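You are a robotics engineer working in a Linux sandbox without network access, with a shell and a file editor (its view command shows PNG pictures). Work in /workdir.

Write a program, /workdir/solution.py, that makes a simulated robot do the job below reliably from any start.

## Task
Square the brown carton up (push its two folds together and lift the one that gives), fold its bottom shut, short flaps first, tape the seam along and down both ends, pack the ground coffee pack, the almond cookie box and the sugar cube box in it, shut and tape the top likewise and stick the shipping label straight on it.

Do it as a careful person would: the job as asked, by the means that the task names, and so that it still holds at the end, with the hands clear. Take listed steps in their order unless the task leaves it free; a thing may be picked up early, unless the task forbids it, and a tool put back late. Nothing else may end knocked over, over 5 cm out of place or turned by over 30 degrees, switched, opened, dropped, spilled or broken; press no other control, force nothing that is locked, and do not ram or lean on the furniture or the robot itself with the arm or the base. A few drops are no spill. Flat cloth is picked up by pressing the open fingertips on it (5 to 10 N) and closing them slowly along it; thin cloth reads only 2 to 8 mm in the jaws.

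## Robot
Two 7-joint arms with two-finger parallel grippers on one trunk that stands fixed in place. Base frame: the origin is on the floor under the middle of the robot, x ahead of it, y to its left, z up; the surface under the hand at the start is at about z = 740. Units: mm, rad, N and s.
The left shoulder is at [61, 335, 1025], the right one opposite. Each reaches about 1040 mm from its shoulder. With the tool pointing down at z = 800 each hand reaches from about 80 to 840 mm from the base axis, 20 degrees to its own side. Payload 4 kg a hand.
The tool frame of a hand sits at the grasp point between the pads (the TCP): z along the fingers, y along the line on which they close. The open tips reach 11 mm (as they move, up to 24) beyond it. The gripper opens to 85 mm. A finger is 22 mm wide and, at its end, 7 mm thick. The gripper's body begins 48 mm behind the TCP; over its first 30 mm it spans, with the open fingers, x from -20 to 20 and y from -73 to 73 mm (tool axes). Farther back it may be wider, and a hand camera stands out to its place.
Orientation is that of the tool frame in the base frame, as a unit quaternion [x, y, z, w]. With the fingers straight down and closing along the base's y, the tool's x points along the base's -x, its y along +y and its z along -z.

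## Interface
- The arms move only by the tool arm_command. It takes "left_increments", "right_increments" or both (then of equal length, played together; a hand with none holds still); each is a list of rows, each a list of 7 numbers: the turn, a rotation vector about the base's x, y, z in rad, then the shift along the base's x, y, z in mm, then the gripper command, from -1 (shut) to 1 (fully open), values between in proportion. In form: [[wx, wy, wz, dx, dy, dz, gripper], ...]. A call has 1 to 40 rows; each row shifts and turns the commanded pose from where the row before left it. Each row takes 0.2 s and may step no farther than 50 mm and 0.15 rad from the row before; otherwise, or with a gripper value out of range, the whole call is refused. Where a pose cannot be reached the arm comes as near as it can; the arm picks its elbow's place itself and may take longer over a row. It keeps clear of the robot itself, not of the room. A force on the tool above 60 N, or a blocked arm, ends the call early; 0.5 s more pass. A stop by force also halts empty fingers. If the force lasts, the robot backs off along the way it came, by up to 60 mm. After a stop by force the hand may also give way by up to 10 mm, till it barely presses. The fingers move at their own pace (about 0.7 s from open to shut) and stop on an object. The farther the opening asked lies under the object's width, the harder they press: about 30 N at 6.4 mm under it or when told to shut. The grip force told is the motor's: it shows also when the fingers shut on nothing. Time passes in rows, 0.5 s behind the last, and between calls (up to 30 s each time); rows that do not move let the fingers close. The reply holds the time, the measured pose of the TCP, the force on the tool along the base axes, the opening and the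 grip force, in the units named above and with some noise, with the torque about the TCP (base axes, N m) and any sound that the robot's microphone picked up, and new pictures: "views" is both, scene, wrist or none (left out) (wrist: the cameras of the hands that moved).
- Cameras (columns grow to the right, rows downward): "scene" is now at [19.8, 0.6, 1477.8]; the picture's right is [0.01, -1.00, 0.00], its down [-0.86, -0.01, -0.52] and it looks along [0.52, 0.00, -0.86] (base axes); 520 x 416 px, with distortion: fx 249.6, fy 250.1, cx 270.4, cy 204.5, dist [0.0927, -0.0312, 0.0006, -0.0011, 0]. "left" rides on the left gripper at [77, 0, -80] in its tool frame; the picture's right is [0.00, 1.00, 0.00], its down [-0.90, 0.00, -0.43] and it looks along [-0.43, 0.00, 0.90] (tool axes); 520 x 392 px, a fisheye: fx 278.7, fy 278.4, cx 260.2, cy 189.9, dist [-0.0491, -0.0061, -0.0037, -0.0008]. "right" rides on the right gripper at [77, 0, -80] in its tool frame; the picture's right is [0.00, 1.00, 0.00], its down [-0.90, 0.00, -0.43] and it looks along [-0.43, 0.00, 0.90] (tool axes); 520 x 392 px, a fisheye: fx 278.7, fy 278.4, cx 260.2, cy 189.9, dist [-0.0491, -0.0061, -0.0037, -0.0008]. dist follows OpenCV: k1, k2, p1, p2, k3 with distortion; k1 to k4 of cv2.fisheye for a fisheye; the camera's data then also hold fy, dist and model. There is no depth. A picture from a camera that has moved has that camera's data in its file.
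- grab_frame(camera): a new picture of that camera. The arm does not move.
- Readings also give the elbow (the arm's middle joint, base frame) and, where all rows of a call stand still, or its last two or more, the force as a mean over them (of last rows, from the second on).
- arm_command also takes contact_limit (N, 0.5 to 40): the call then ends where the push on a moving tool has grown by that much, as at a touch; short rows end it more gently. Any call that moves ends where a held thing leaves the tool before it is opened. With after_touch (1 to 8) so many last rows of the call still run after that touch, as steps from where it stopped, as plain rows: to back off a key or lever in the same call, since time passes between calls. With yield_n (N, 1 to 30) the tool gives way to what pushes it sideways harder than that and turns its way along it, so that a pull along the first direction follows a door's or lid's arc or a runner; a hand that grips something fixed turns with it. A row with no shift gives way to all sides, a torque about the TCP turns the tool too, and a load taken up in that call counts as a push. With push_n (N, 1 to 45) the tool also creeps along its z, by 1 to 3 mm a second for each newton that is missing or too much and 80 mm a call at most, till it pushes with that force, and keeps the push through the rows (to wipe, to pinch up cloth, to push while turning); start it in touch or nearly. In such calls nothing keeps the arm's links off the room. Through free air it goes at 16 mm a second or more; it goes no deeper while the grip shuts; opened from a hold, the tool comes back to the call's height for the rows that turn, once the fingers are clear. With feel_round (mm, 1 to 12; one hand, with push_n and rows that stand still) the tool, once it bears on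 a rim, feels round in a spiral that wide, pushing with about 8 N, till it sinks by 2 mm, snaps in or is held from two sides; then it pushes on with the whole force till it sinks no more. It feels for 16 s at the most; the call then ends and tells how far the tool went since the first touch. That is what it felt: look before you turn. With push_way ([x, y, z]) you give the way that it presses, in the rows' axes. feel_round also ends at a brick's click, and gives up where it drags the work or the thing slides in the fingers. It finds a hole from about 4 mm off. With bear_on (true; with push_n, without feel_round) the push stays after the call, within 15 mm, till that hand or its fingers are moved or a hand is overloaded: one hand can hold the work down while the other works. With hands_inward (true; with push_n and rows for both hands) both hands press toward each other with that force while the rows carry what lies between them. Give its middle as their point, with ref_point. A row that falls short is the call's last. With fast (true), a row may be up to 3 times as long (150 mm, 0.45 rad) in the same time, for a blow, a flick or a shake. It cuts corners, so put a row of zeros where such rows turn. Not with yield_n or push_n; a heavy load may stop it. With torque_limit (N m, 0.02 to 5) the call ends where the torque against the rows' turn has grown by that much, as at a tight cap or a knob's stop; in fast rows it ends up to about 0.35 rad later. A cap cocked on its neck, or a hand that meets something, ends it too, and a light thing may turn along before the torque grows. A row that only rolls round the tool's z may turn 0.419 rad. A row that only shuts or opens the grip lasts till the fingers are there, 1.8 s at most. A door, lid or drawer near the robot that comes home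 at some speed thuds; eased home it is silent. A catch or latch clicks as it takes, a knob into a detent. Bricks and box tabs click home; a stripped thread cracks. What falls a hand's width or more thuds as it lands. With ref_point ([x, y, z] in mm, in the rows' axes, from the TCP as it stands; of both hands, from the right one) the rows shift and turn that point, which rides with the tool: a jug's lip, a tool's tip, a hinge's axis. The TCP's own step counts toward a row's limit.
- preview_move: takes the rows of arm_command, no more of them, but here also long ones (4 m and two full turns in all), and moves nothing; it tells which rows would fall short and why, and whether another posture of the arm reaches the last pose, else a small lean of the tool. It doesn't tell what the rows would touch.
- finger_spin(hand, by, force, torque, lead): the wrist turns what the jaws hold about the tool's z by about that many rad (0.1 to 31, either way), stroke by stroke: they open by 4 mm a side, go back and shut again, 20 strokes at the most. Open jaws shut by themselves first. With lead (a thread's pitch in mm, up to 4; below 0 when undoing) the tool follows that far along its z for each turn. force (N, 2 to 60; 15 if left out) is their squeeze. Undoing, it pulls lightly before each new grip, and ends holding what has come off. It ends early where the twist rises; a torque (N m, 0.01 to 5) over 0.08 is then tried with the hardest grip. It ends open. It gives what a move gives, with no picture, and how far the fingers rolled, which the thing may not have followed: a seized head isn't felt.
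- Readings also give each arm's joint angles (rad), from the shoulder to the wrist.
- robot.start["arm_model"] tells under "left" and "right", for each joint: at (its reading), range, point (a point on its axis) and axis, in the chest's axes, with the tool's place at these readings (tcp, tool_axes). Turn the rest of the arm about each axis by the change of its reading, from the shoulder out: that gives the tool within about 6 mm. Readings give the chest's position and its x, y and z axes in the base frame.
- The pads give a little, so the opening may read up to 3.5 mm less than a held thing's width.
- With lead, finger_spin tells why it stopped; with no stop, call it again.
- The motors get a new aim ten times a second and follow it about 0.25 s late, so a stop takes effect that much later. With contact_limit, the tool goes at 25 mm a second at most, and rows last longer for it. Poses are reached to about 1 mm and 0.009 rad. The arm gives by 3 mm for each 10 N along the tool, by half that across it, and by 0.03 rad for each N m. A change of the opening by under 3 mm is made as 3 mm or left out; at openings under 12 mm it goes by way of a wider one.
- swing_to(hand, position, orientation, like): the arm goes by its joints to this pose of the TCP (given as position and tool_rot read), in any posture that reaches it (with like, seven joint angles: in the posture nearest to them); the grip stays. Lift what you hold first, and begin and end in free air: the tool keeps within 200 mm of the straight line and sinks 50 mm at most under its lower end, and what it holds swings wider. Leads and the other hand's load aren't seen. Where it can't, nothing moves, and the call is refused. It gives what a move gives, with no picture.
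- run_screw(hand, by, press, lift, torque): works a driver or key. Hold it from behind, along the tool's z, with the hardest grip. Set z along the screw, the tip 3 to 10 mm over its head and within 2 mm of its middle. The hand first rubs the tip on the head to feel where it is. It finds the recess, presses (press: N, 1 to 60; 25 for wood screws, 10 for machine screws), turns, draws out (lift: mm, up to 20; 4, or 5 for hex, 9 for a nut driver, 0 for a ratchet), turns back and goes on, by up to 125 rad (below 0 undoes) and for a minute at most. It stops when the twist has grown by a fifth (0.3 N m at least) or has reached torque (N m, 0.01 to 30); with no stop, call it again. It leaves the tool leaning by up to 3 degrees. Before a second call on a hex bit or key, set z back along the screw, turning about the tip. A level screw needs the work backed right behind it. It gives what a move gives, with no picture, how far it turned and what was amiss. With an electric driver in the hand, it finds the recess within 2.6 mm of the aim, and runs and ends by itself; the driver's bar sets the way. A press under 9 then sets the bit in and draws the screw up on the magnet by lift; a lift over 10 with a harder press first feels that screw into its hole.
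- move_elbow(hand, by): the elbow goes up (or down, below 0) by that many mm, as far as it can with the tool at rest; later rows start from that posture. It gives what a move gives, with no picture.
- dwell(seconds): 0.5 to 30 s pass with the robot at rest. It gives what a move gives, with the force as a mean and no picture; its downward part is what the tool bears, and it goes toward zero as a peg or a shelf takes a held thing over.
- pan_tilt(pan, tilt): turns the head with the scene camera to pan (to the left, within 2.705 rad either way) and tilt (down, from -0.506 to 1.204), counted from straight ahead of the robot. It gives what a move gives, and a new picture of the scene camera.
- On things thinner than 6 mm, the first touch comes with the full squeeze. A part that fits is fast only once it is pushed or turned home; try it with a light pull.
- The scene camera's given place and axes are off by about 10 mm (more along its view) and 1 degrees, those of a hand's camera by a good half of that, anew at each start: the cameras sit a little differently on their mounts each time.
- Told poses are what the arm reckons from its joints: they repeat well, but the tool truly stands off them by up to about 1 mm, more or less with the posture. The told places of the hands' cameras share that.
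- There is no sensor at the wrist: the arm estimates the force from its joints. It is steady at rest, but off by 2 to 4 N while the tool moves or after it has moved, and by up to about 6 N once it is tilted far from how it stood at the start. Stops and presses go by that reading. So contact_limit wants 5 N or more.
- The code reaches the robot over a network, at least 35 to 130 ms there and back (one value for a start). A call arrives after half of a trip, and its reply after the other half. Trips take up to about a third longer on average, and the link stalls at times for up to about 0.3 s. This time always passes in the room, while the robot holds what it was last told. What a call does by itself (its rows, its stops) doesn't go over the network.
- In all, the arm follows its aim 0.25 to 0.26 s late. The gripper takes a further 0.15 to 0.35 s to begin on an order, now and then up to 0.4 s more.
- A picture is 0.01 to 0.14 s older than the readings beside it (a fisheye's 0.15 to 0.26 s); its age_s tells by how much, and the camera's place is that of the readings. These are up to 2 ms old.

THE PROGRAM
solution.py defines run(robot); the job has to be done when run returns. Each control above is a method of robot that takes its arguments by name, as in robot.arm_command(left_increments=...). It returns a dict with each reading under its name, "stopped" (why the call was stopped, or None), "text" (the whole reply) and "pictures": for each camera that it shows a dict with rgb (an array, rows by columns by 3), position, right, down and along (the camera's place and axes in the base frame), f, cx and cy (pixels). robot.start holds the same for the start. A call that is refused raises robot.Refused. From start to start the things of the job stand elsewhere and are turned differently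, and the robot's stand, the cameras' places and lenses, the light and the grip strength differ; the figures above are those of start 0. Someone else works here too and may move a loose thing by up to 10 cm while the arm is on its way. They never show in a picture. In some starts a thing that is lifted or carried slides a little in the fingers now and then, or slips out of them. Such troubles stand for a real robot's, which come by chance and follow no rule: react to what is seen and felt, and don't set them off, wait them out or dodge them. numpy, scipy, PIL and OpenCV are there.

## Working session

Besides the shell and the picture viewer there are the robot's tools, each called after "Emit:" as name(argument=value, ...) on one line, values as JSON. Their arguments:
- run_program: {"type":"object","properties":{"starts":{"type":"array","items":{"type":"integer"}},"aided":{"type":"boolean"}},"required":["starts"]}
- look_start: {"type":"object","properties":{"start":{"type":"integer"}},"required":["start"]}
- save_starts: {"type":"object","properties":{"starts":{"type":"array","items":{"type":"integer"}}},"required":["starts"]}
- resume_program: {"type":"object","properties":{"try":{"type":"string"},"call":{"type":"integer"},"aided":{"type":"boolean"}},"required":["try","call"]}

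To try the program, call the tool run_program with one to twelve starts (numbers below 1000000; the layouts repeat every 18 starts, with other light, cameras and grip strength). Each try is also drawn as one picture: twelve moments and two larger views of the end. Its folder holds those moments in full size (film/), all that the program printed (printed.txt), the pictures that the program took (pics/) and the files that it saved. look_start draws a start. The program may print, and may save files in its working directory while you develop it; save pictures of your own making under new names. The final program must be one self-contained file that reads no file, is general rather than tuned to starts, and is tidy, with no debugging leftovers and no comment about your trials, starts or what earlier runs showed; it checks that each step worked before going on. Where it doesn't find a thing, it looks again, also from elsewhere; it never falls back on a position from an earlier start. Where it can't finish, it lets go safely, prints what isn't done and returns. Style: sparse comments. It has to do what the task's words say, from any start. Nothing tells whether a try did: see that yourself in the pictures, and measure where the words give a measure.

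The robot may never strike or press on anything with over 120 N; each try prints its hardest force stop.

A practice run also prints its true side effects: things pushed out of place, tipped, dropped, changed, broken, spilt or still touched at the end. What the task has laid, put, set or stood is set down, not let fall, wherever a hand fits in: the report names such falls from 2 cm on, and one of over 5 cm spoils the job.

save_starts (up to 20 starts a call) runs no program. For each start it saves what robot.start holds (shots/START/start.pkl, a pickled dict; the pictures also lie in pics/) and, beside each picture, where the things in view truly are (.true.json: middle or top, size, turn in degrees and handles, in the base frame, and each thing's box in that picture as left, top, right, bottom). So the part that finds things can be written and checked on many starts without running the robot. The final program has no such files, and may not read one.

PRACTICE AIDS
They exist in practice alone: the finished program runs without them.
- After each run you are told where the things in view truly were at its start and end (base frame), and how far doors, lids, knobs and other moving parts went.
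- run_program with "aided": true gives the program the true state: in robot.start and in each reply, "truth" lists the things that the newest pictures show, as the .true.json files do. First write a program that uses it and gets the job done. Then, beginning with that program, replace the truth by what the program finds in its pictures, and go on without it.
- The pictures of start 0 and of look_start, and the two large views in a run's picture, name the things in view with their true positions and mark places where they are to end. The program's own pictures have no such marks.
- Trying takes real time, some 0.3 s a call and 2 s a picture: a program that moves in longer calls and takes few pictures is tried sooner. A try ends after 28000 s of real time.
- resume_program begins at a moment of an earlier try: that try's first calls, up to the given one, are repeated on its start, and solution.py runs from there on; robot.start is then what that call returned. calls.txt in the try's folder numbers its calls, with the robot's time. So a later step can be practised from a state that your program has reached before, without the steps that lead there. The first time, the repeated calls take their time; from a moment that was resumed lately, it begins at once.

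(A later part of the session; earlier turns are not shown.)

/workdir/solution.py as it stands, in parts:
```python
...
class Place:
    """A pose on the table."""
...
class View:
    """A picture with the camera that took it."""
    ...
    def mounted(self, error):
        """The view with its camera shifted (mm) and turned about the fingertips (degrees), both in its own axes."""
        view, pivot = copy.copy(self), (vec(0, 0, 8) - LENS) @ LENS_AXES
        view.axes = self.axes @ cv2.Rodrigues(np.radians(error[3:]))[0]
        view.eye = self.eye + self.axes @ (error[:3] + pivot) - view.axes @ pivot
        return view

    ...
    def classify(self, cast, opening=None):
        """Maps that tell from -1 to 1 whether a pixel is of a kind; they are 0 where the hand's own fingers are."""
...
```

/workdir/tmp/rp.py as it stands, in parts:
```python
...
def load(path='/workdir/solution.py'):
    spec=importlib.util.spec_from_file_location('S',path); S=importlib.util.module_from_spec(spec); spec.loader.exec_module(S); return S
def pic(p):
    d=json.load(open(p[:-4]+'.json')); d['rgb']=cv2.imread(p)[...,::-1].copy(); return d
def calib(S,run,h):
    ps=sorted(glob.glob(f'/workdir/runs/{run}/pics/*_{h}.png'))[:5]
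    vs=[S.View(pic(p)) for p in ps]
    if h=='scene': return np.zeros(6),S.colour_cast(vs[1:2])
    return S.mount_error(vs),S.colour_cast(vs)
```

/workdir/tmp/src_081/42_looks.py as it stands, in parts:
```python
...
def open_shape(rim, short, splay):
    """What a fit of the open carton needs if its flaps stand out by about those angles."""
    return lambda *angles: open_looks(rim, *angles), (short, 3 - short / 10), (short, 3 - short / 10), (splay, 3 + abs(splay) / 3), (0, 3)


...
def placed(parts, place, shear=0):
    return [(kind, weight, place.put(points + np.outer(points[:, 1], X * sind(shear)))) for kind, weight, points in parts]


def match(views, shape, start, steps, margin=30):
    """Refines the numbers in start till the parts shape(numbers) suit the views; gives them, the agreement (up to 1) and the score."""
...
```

View /workdir/tmp/m1.png

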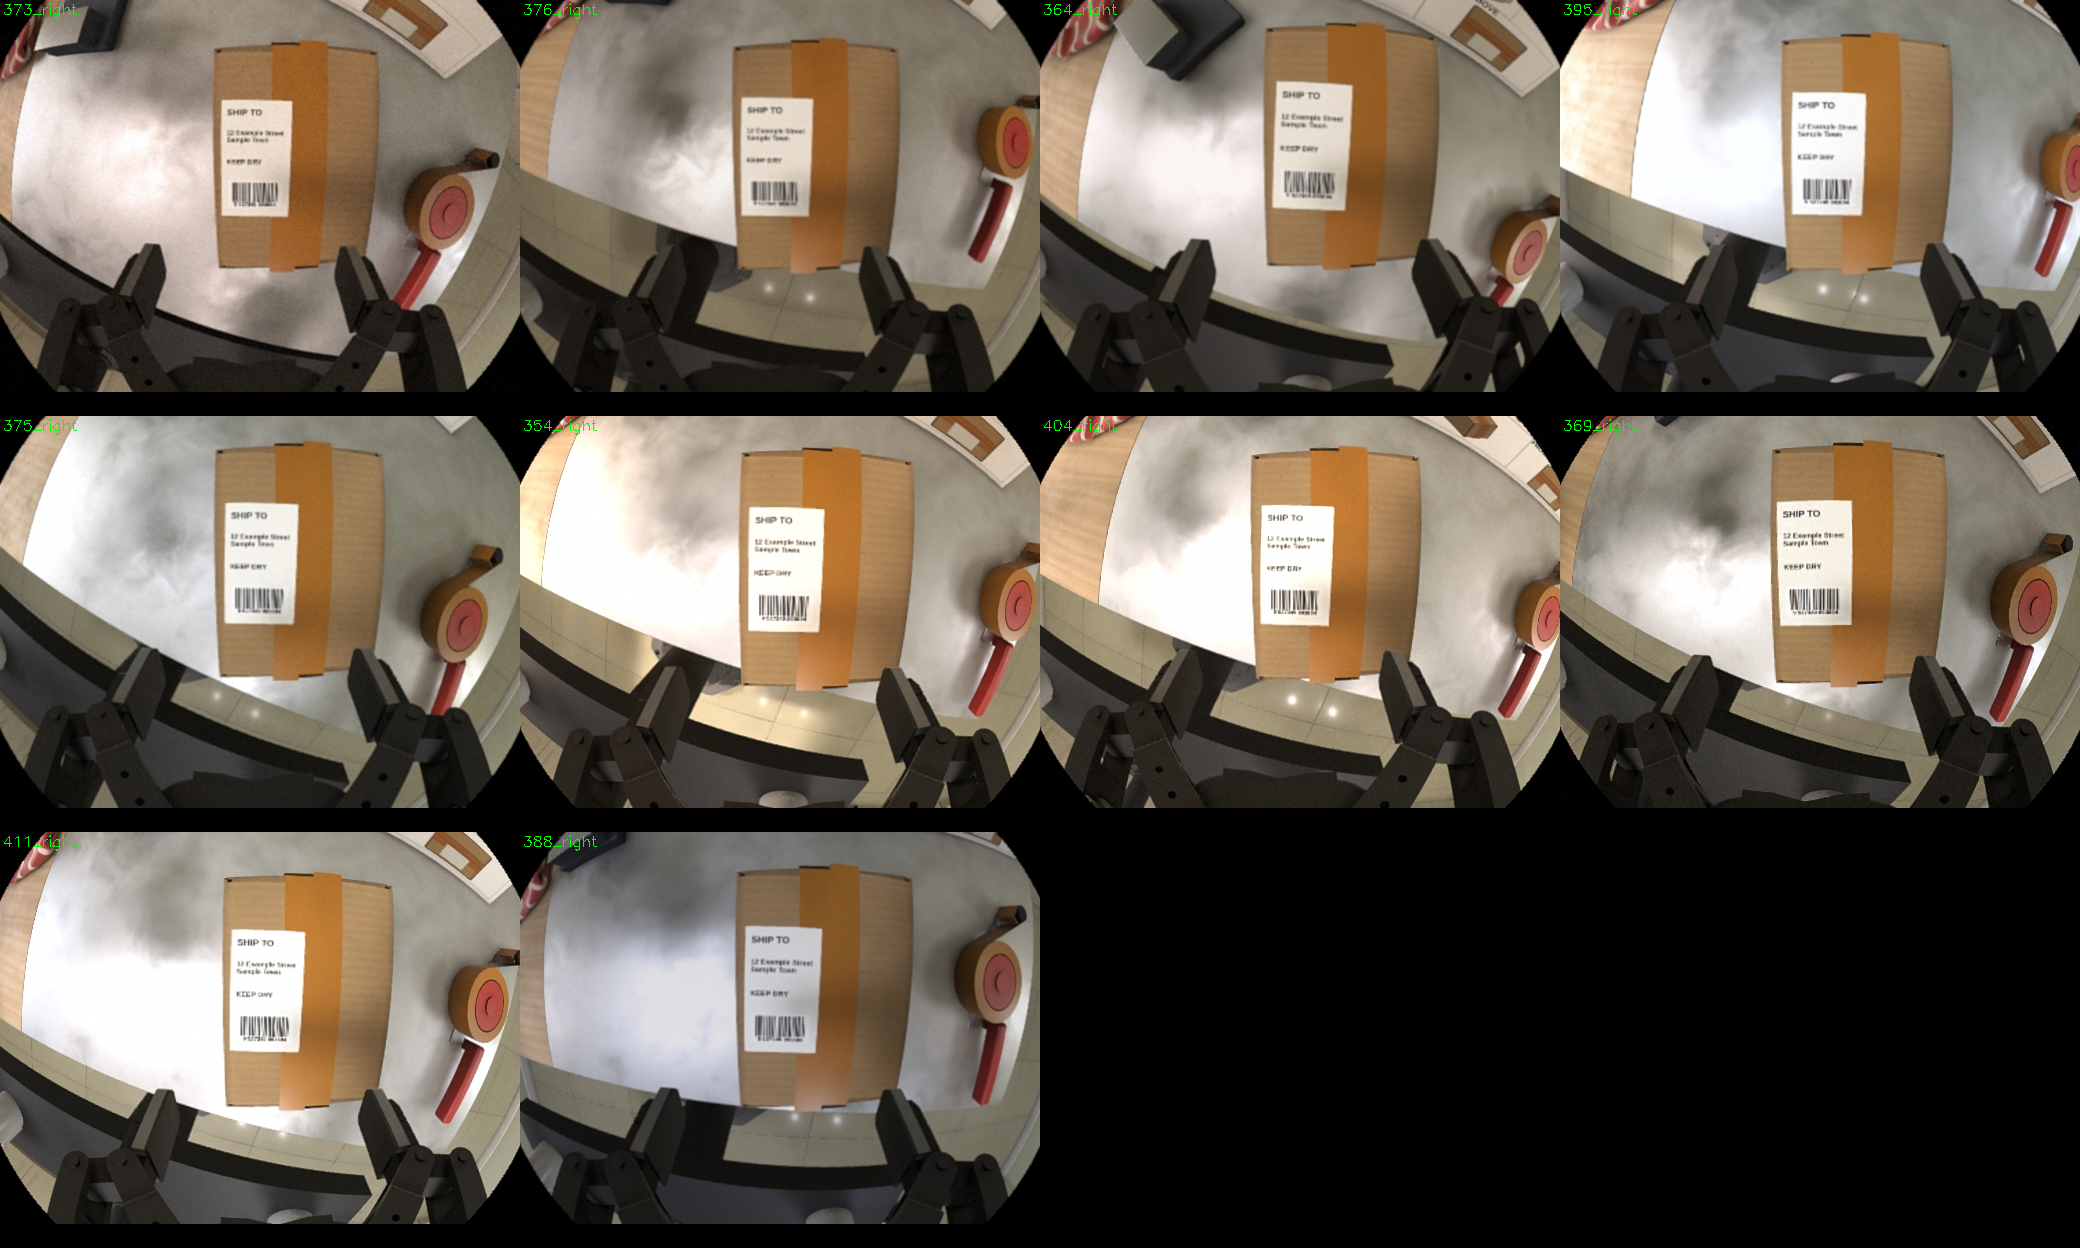

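View /workdir/runs/081_start366/film.png

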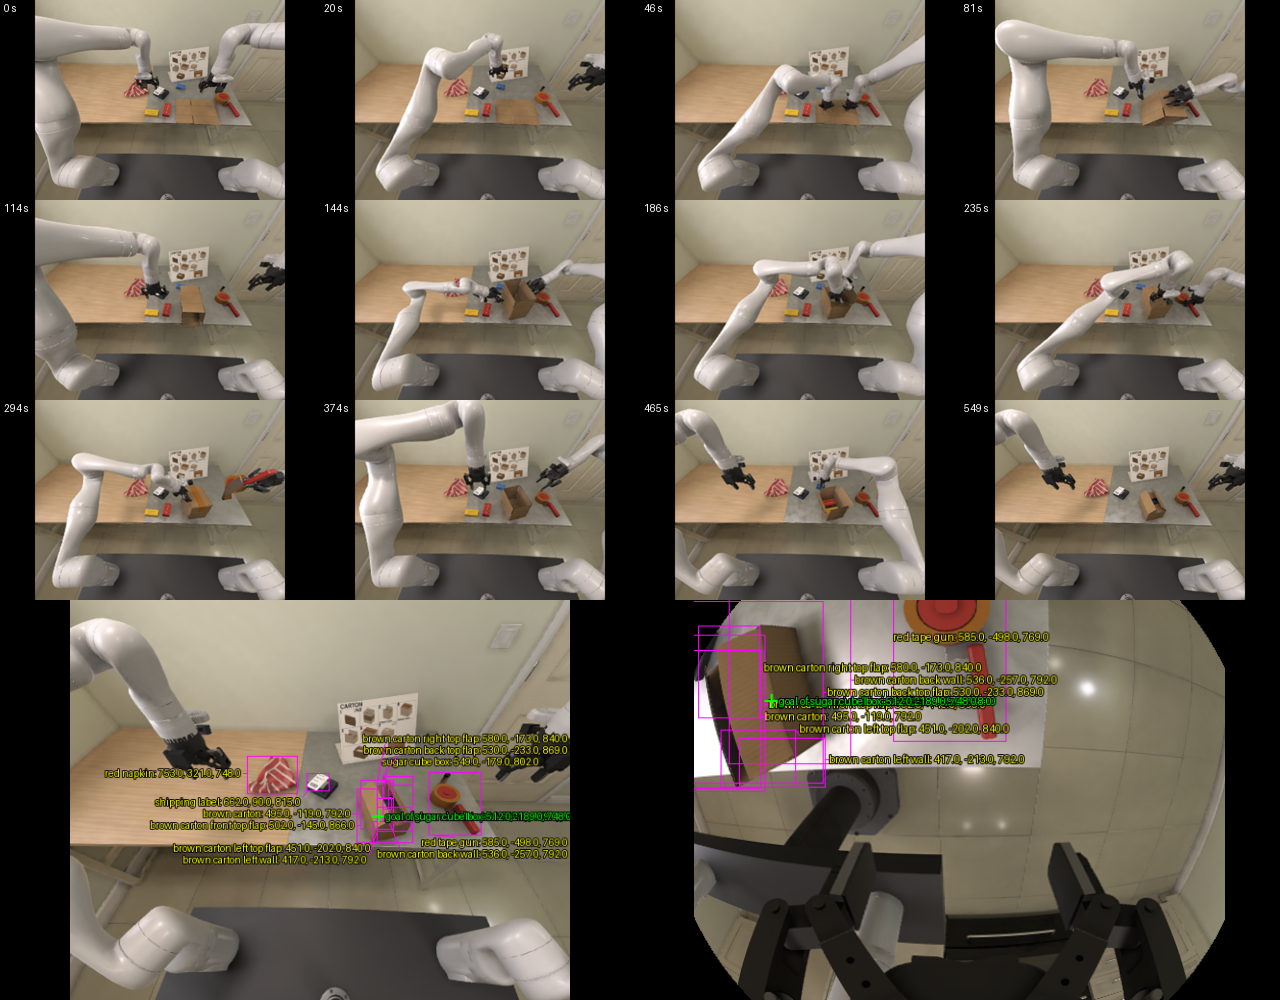

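View /workdir/runs/081_start360/film.png

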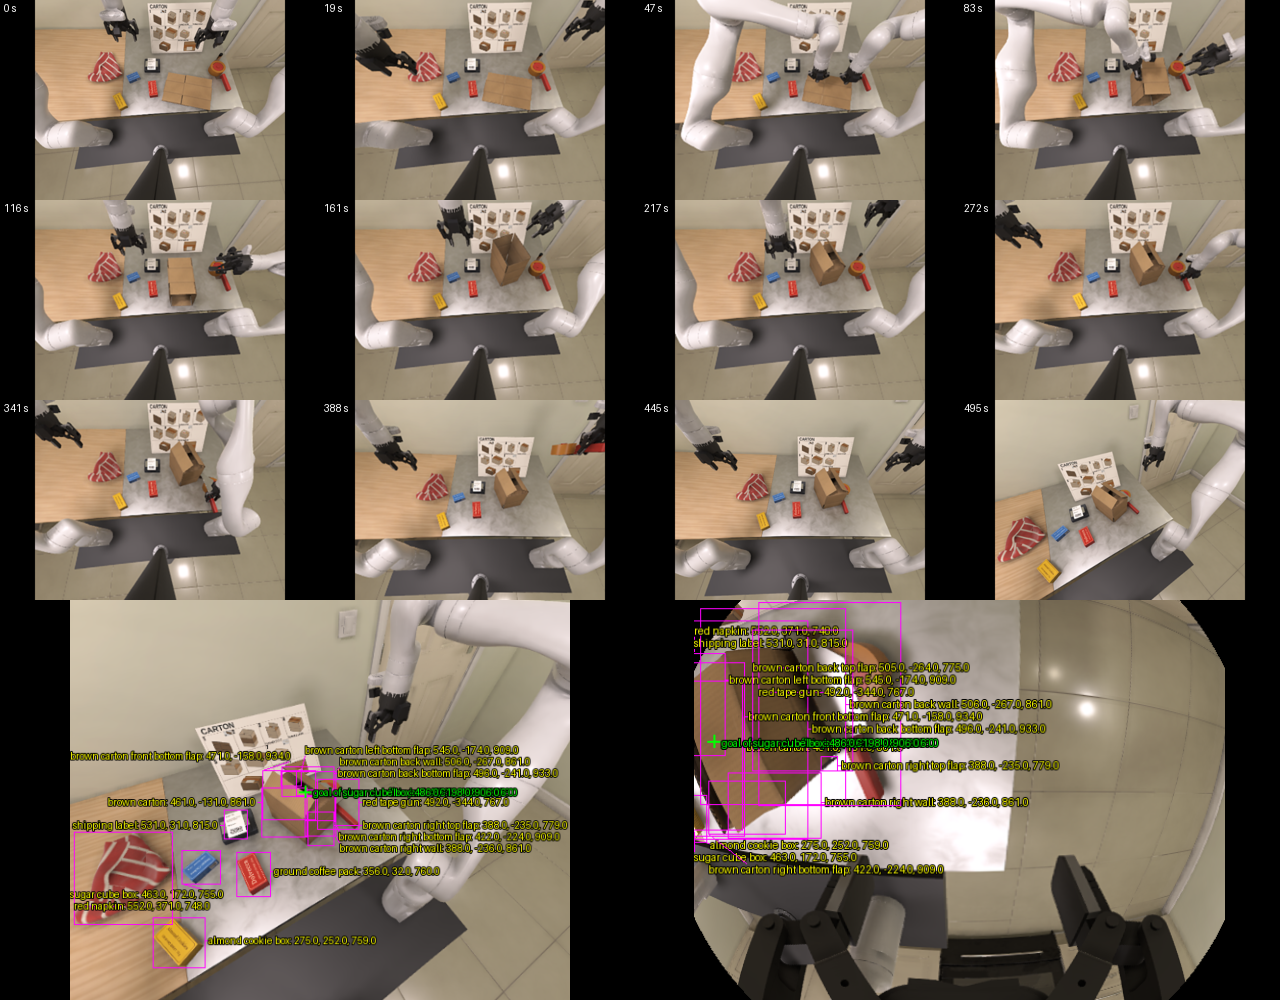

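```bash
cd /workdir && A=runs/081_start366/pics; B=runs/081_start360/pics; python3 mont.py 4 $A/284_right.png $A/289_right.png $A/298_right.png $A/300_right.png $B/129_right.png $B/132_right.png $B/225_right.png $B/232_right.png; sed -n '/^def open_shape/,/^def [a-z]/p;/^def open_looks/,/^def [a-z]/p' src/42_looks.py; cat > tmp/t8.py <<'EOF'
import sys,glob; sys.path.insert(0,'/workdir/tmp')
from rp import *
S=load('/workdir/solution.py'); run='081_start366'
err,cast=calib(S,run,'right')
for f in ('289','298','300'):
    v=S.View(pic(f'/workdir/runs/{run}/pics/{f}_right.png')).mounted(err).classify(cast,85)
    looks,*free=S.open_shape(106,-88,-53); values,spreads=np.reshape(free,(-1,2)).T
    for g in (S.Place(512,-189,14),):
        x,a=S.match([v],lambda x:S.placed(looks(*x[4:]),S.Place(*x[:3]),x[3]),(*g.c[:2],g.yaw,0,*values),(8,8,4,2,*spreads),50)[:2]
        print(f,round(a,2),np.round(x))
EOF
python3 tmp/t8.py
```

```text
def open_looks(rim, far, near, splay, skew):
    """The open carton; its short flaps stand out by the angles far and near, its long ones by splay, give or take skew."""
    parts = [("brown", 1, block(-104, 104, -74, 74, rim - 60, rim - 2))]
    for out, angle in zip((X, -X, Y, -Y), (far, near, splay + skew, splay - skew)):
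        half, away, z = (68, 102, rim - 4) if out[0] else (99, 72, rim)
        axes = np.array([np.cross(Z, out), out * cosd(angle) - Z * sind(angle), Z * cosd(angle) + out * sind(angle)])
        parts.append(("brown", 1, block(-half, half, -2, 2, 0, 70) @ axes + out * away + Z * z))
    return parts


def open_shape(rim, short, splay):
def open_shape(rim, short, splay):
    """What a fit of the open carton needs if its flaps stand out by about those angles."""
    return lambda *angles: open_looks(rim, *angles), (short, 3 - short / 10), (short, 3 - short / 10), (splay, 3 + abs(splay) / 3), (0, 3)


def shut_looks(top, taped):
289 0.54 [ 510. -200.   14.   -1.  -84.  -85.   29.    2.]
298 0.21 [ 514. -189.   16.   -0.  -84.  -86.  -85.    0.]
300 0.18 [ 521. -188.   14.   -1.  -87.  -86.  -83.    0.]
```

View /workdir/tmp/m.png

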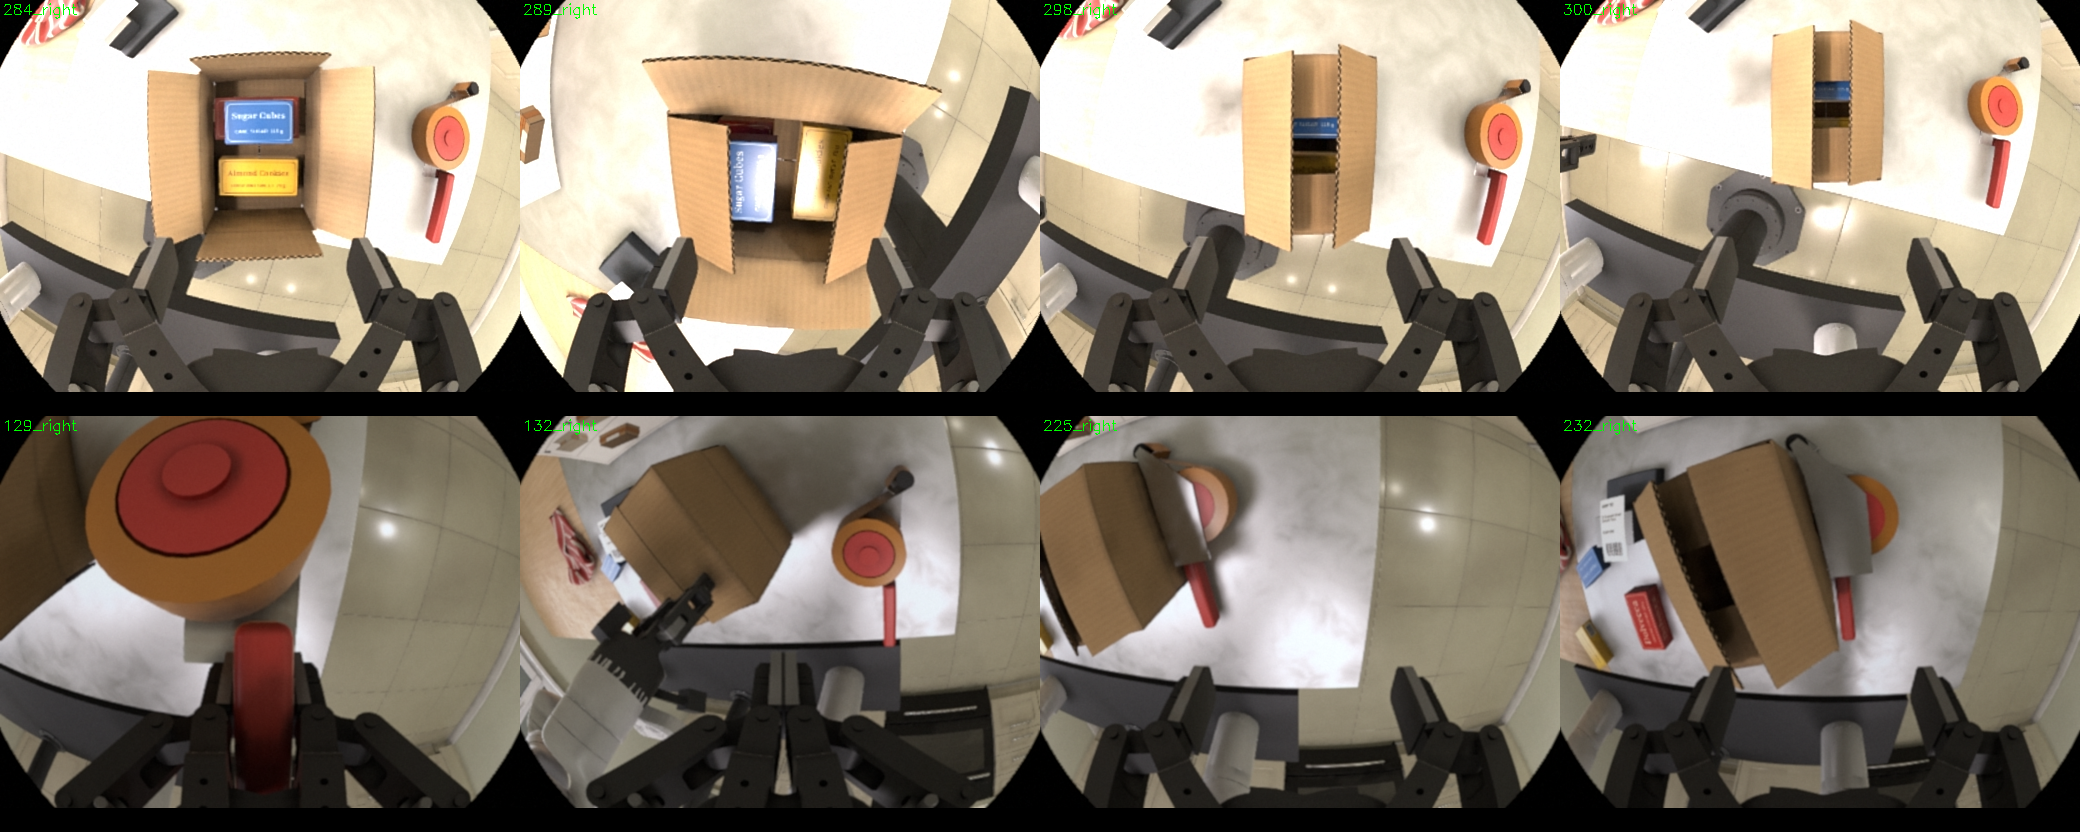

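```bash
cd /workdir && cmp solution.py tmp/final_v6.py && echo same && python3 -m py_compile solution.py && echo compiles && wc -l solution.py && grep -nE "open\(|pickle|imread|imwrite|truth|np\.load|np\.save" solution.py | head
```

```text
same
compiles
2042 solution.py
1497:    def see_open(self, rim, splay):
1555:            self.see_open(RIM_DOWN, 0)
1568:            self.see_open(RIM_UP, 0)
1591:        self.see_open(rim, 0.45 * angle)
1916:        self.see_open(RIM_UP, SPLAY * 2 / 3)
```

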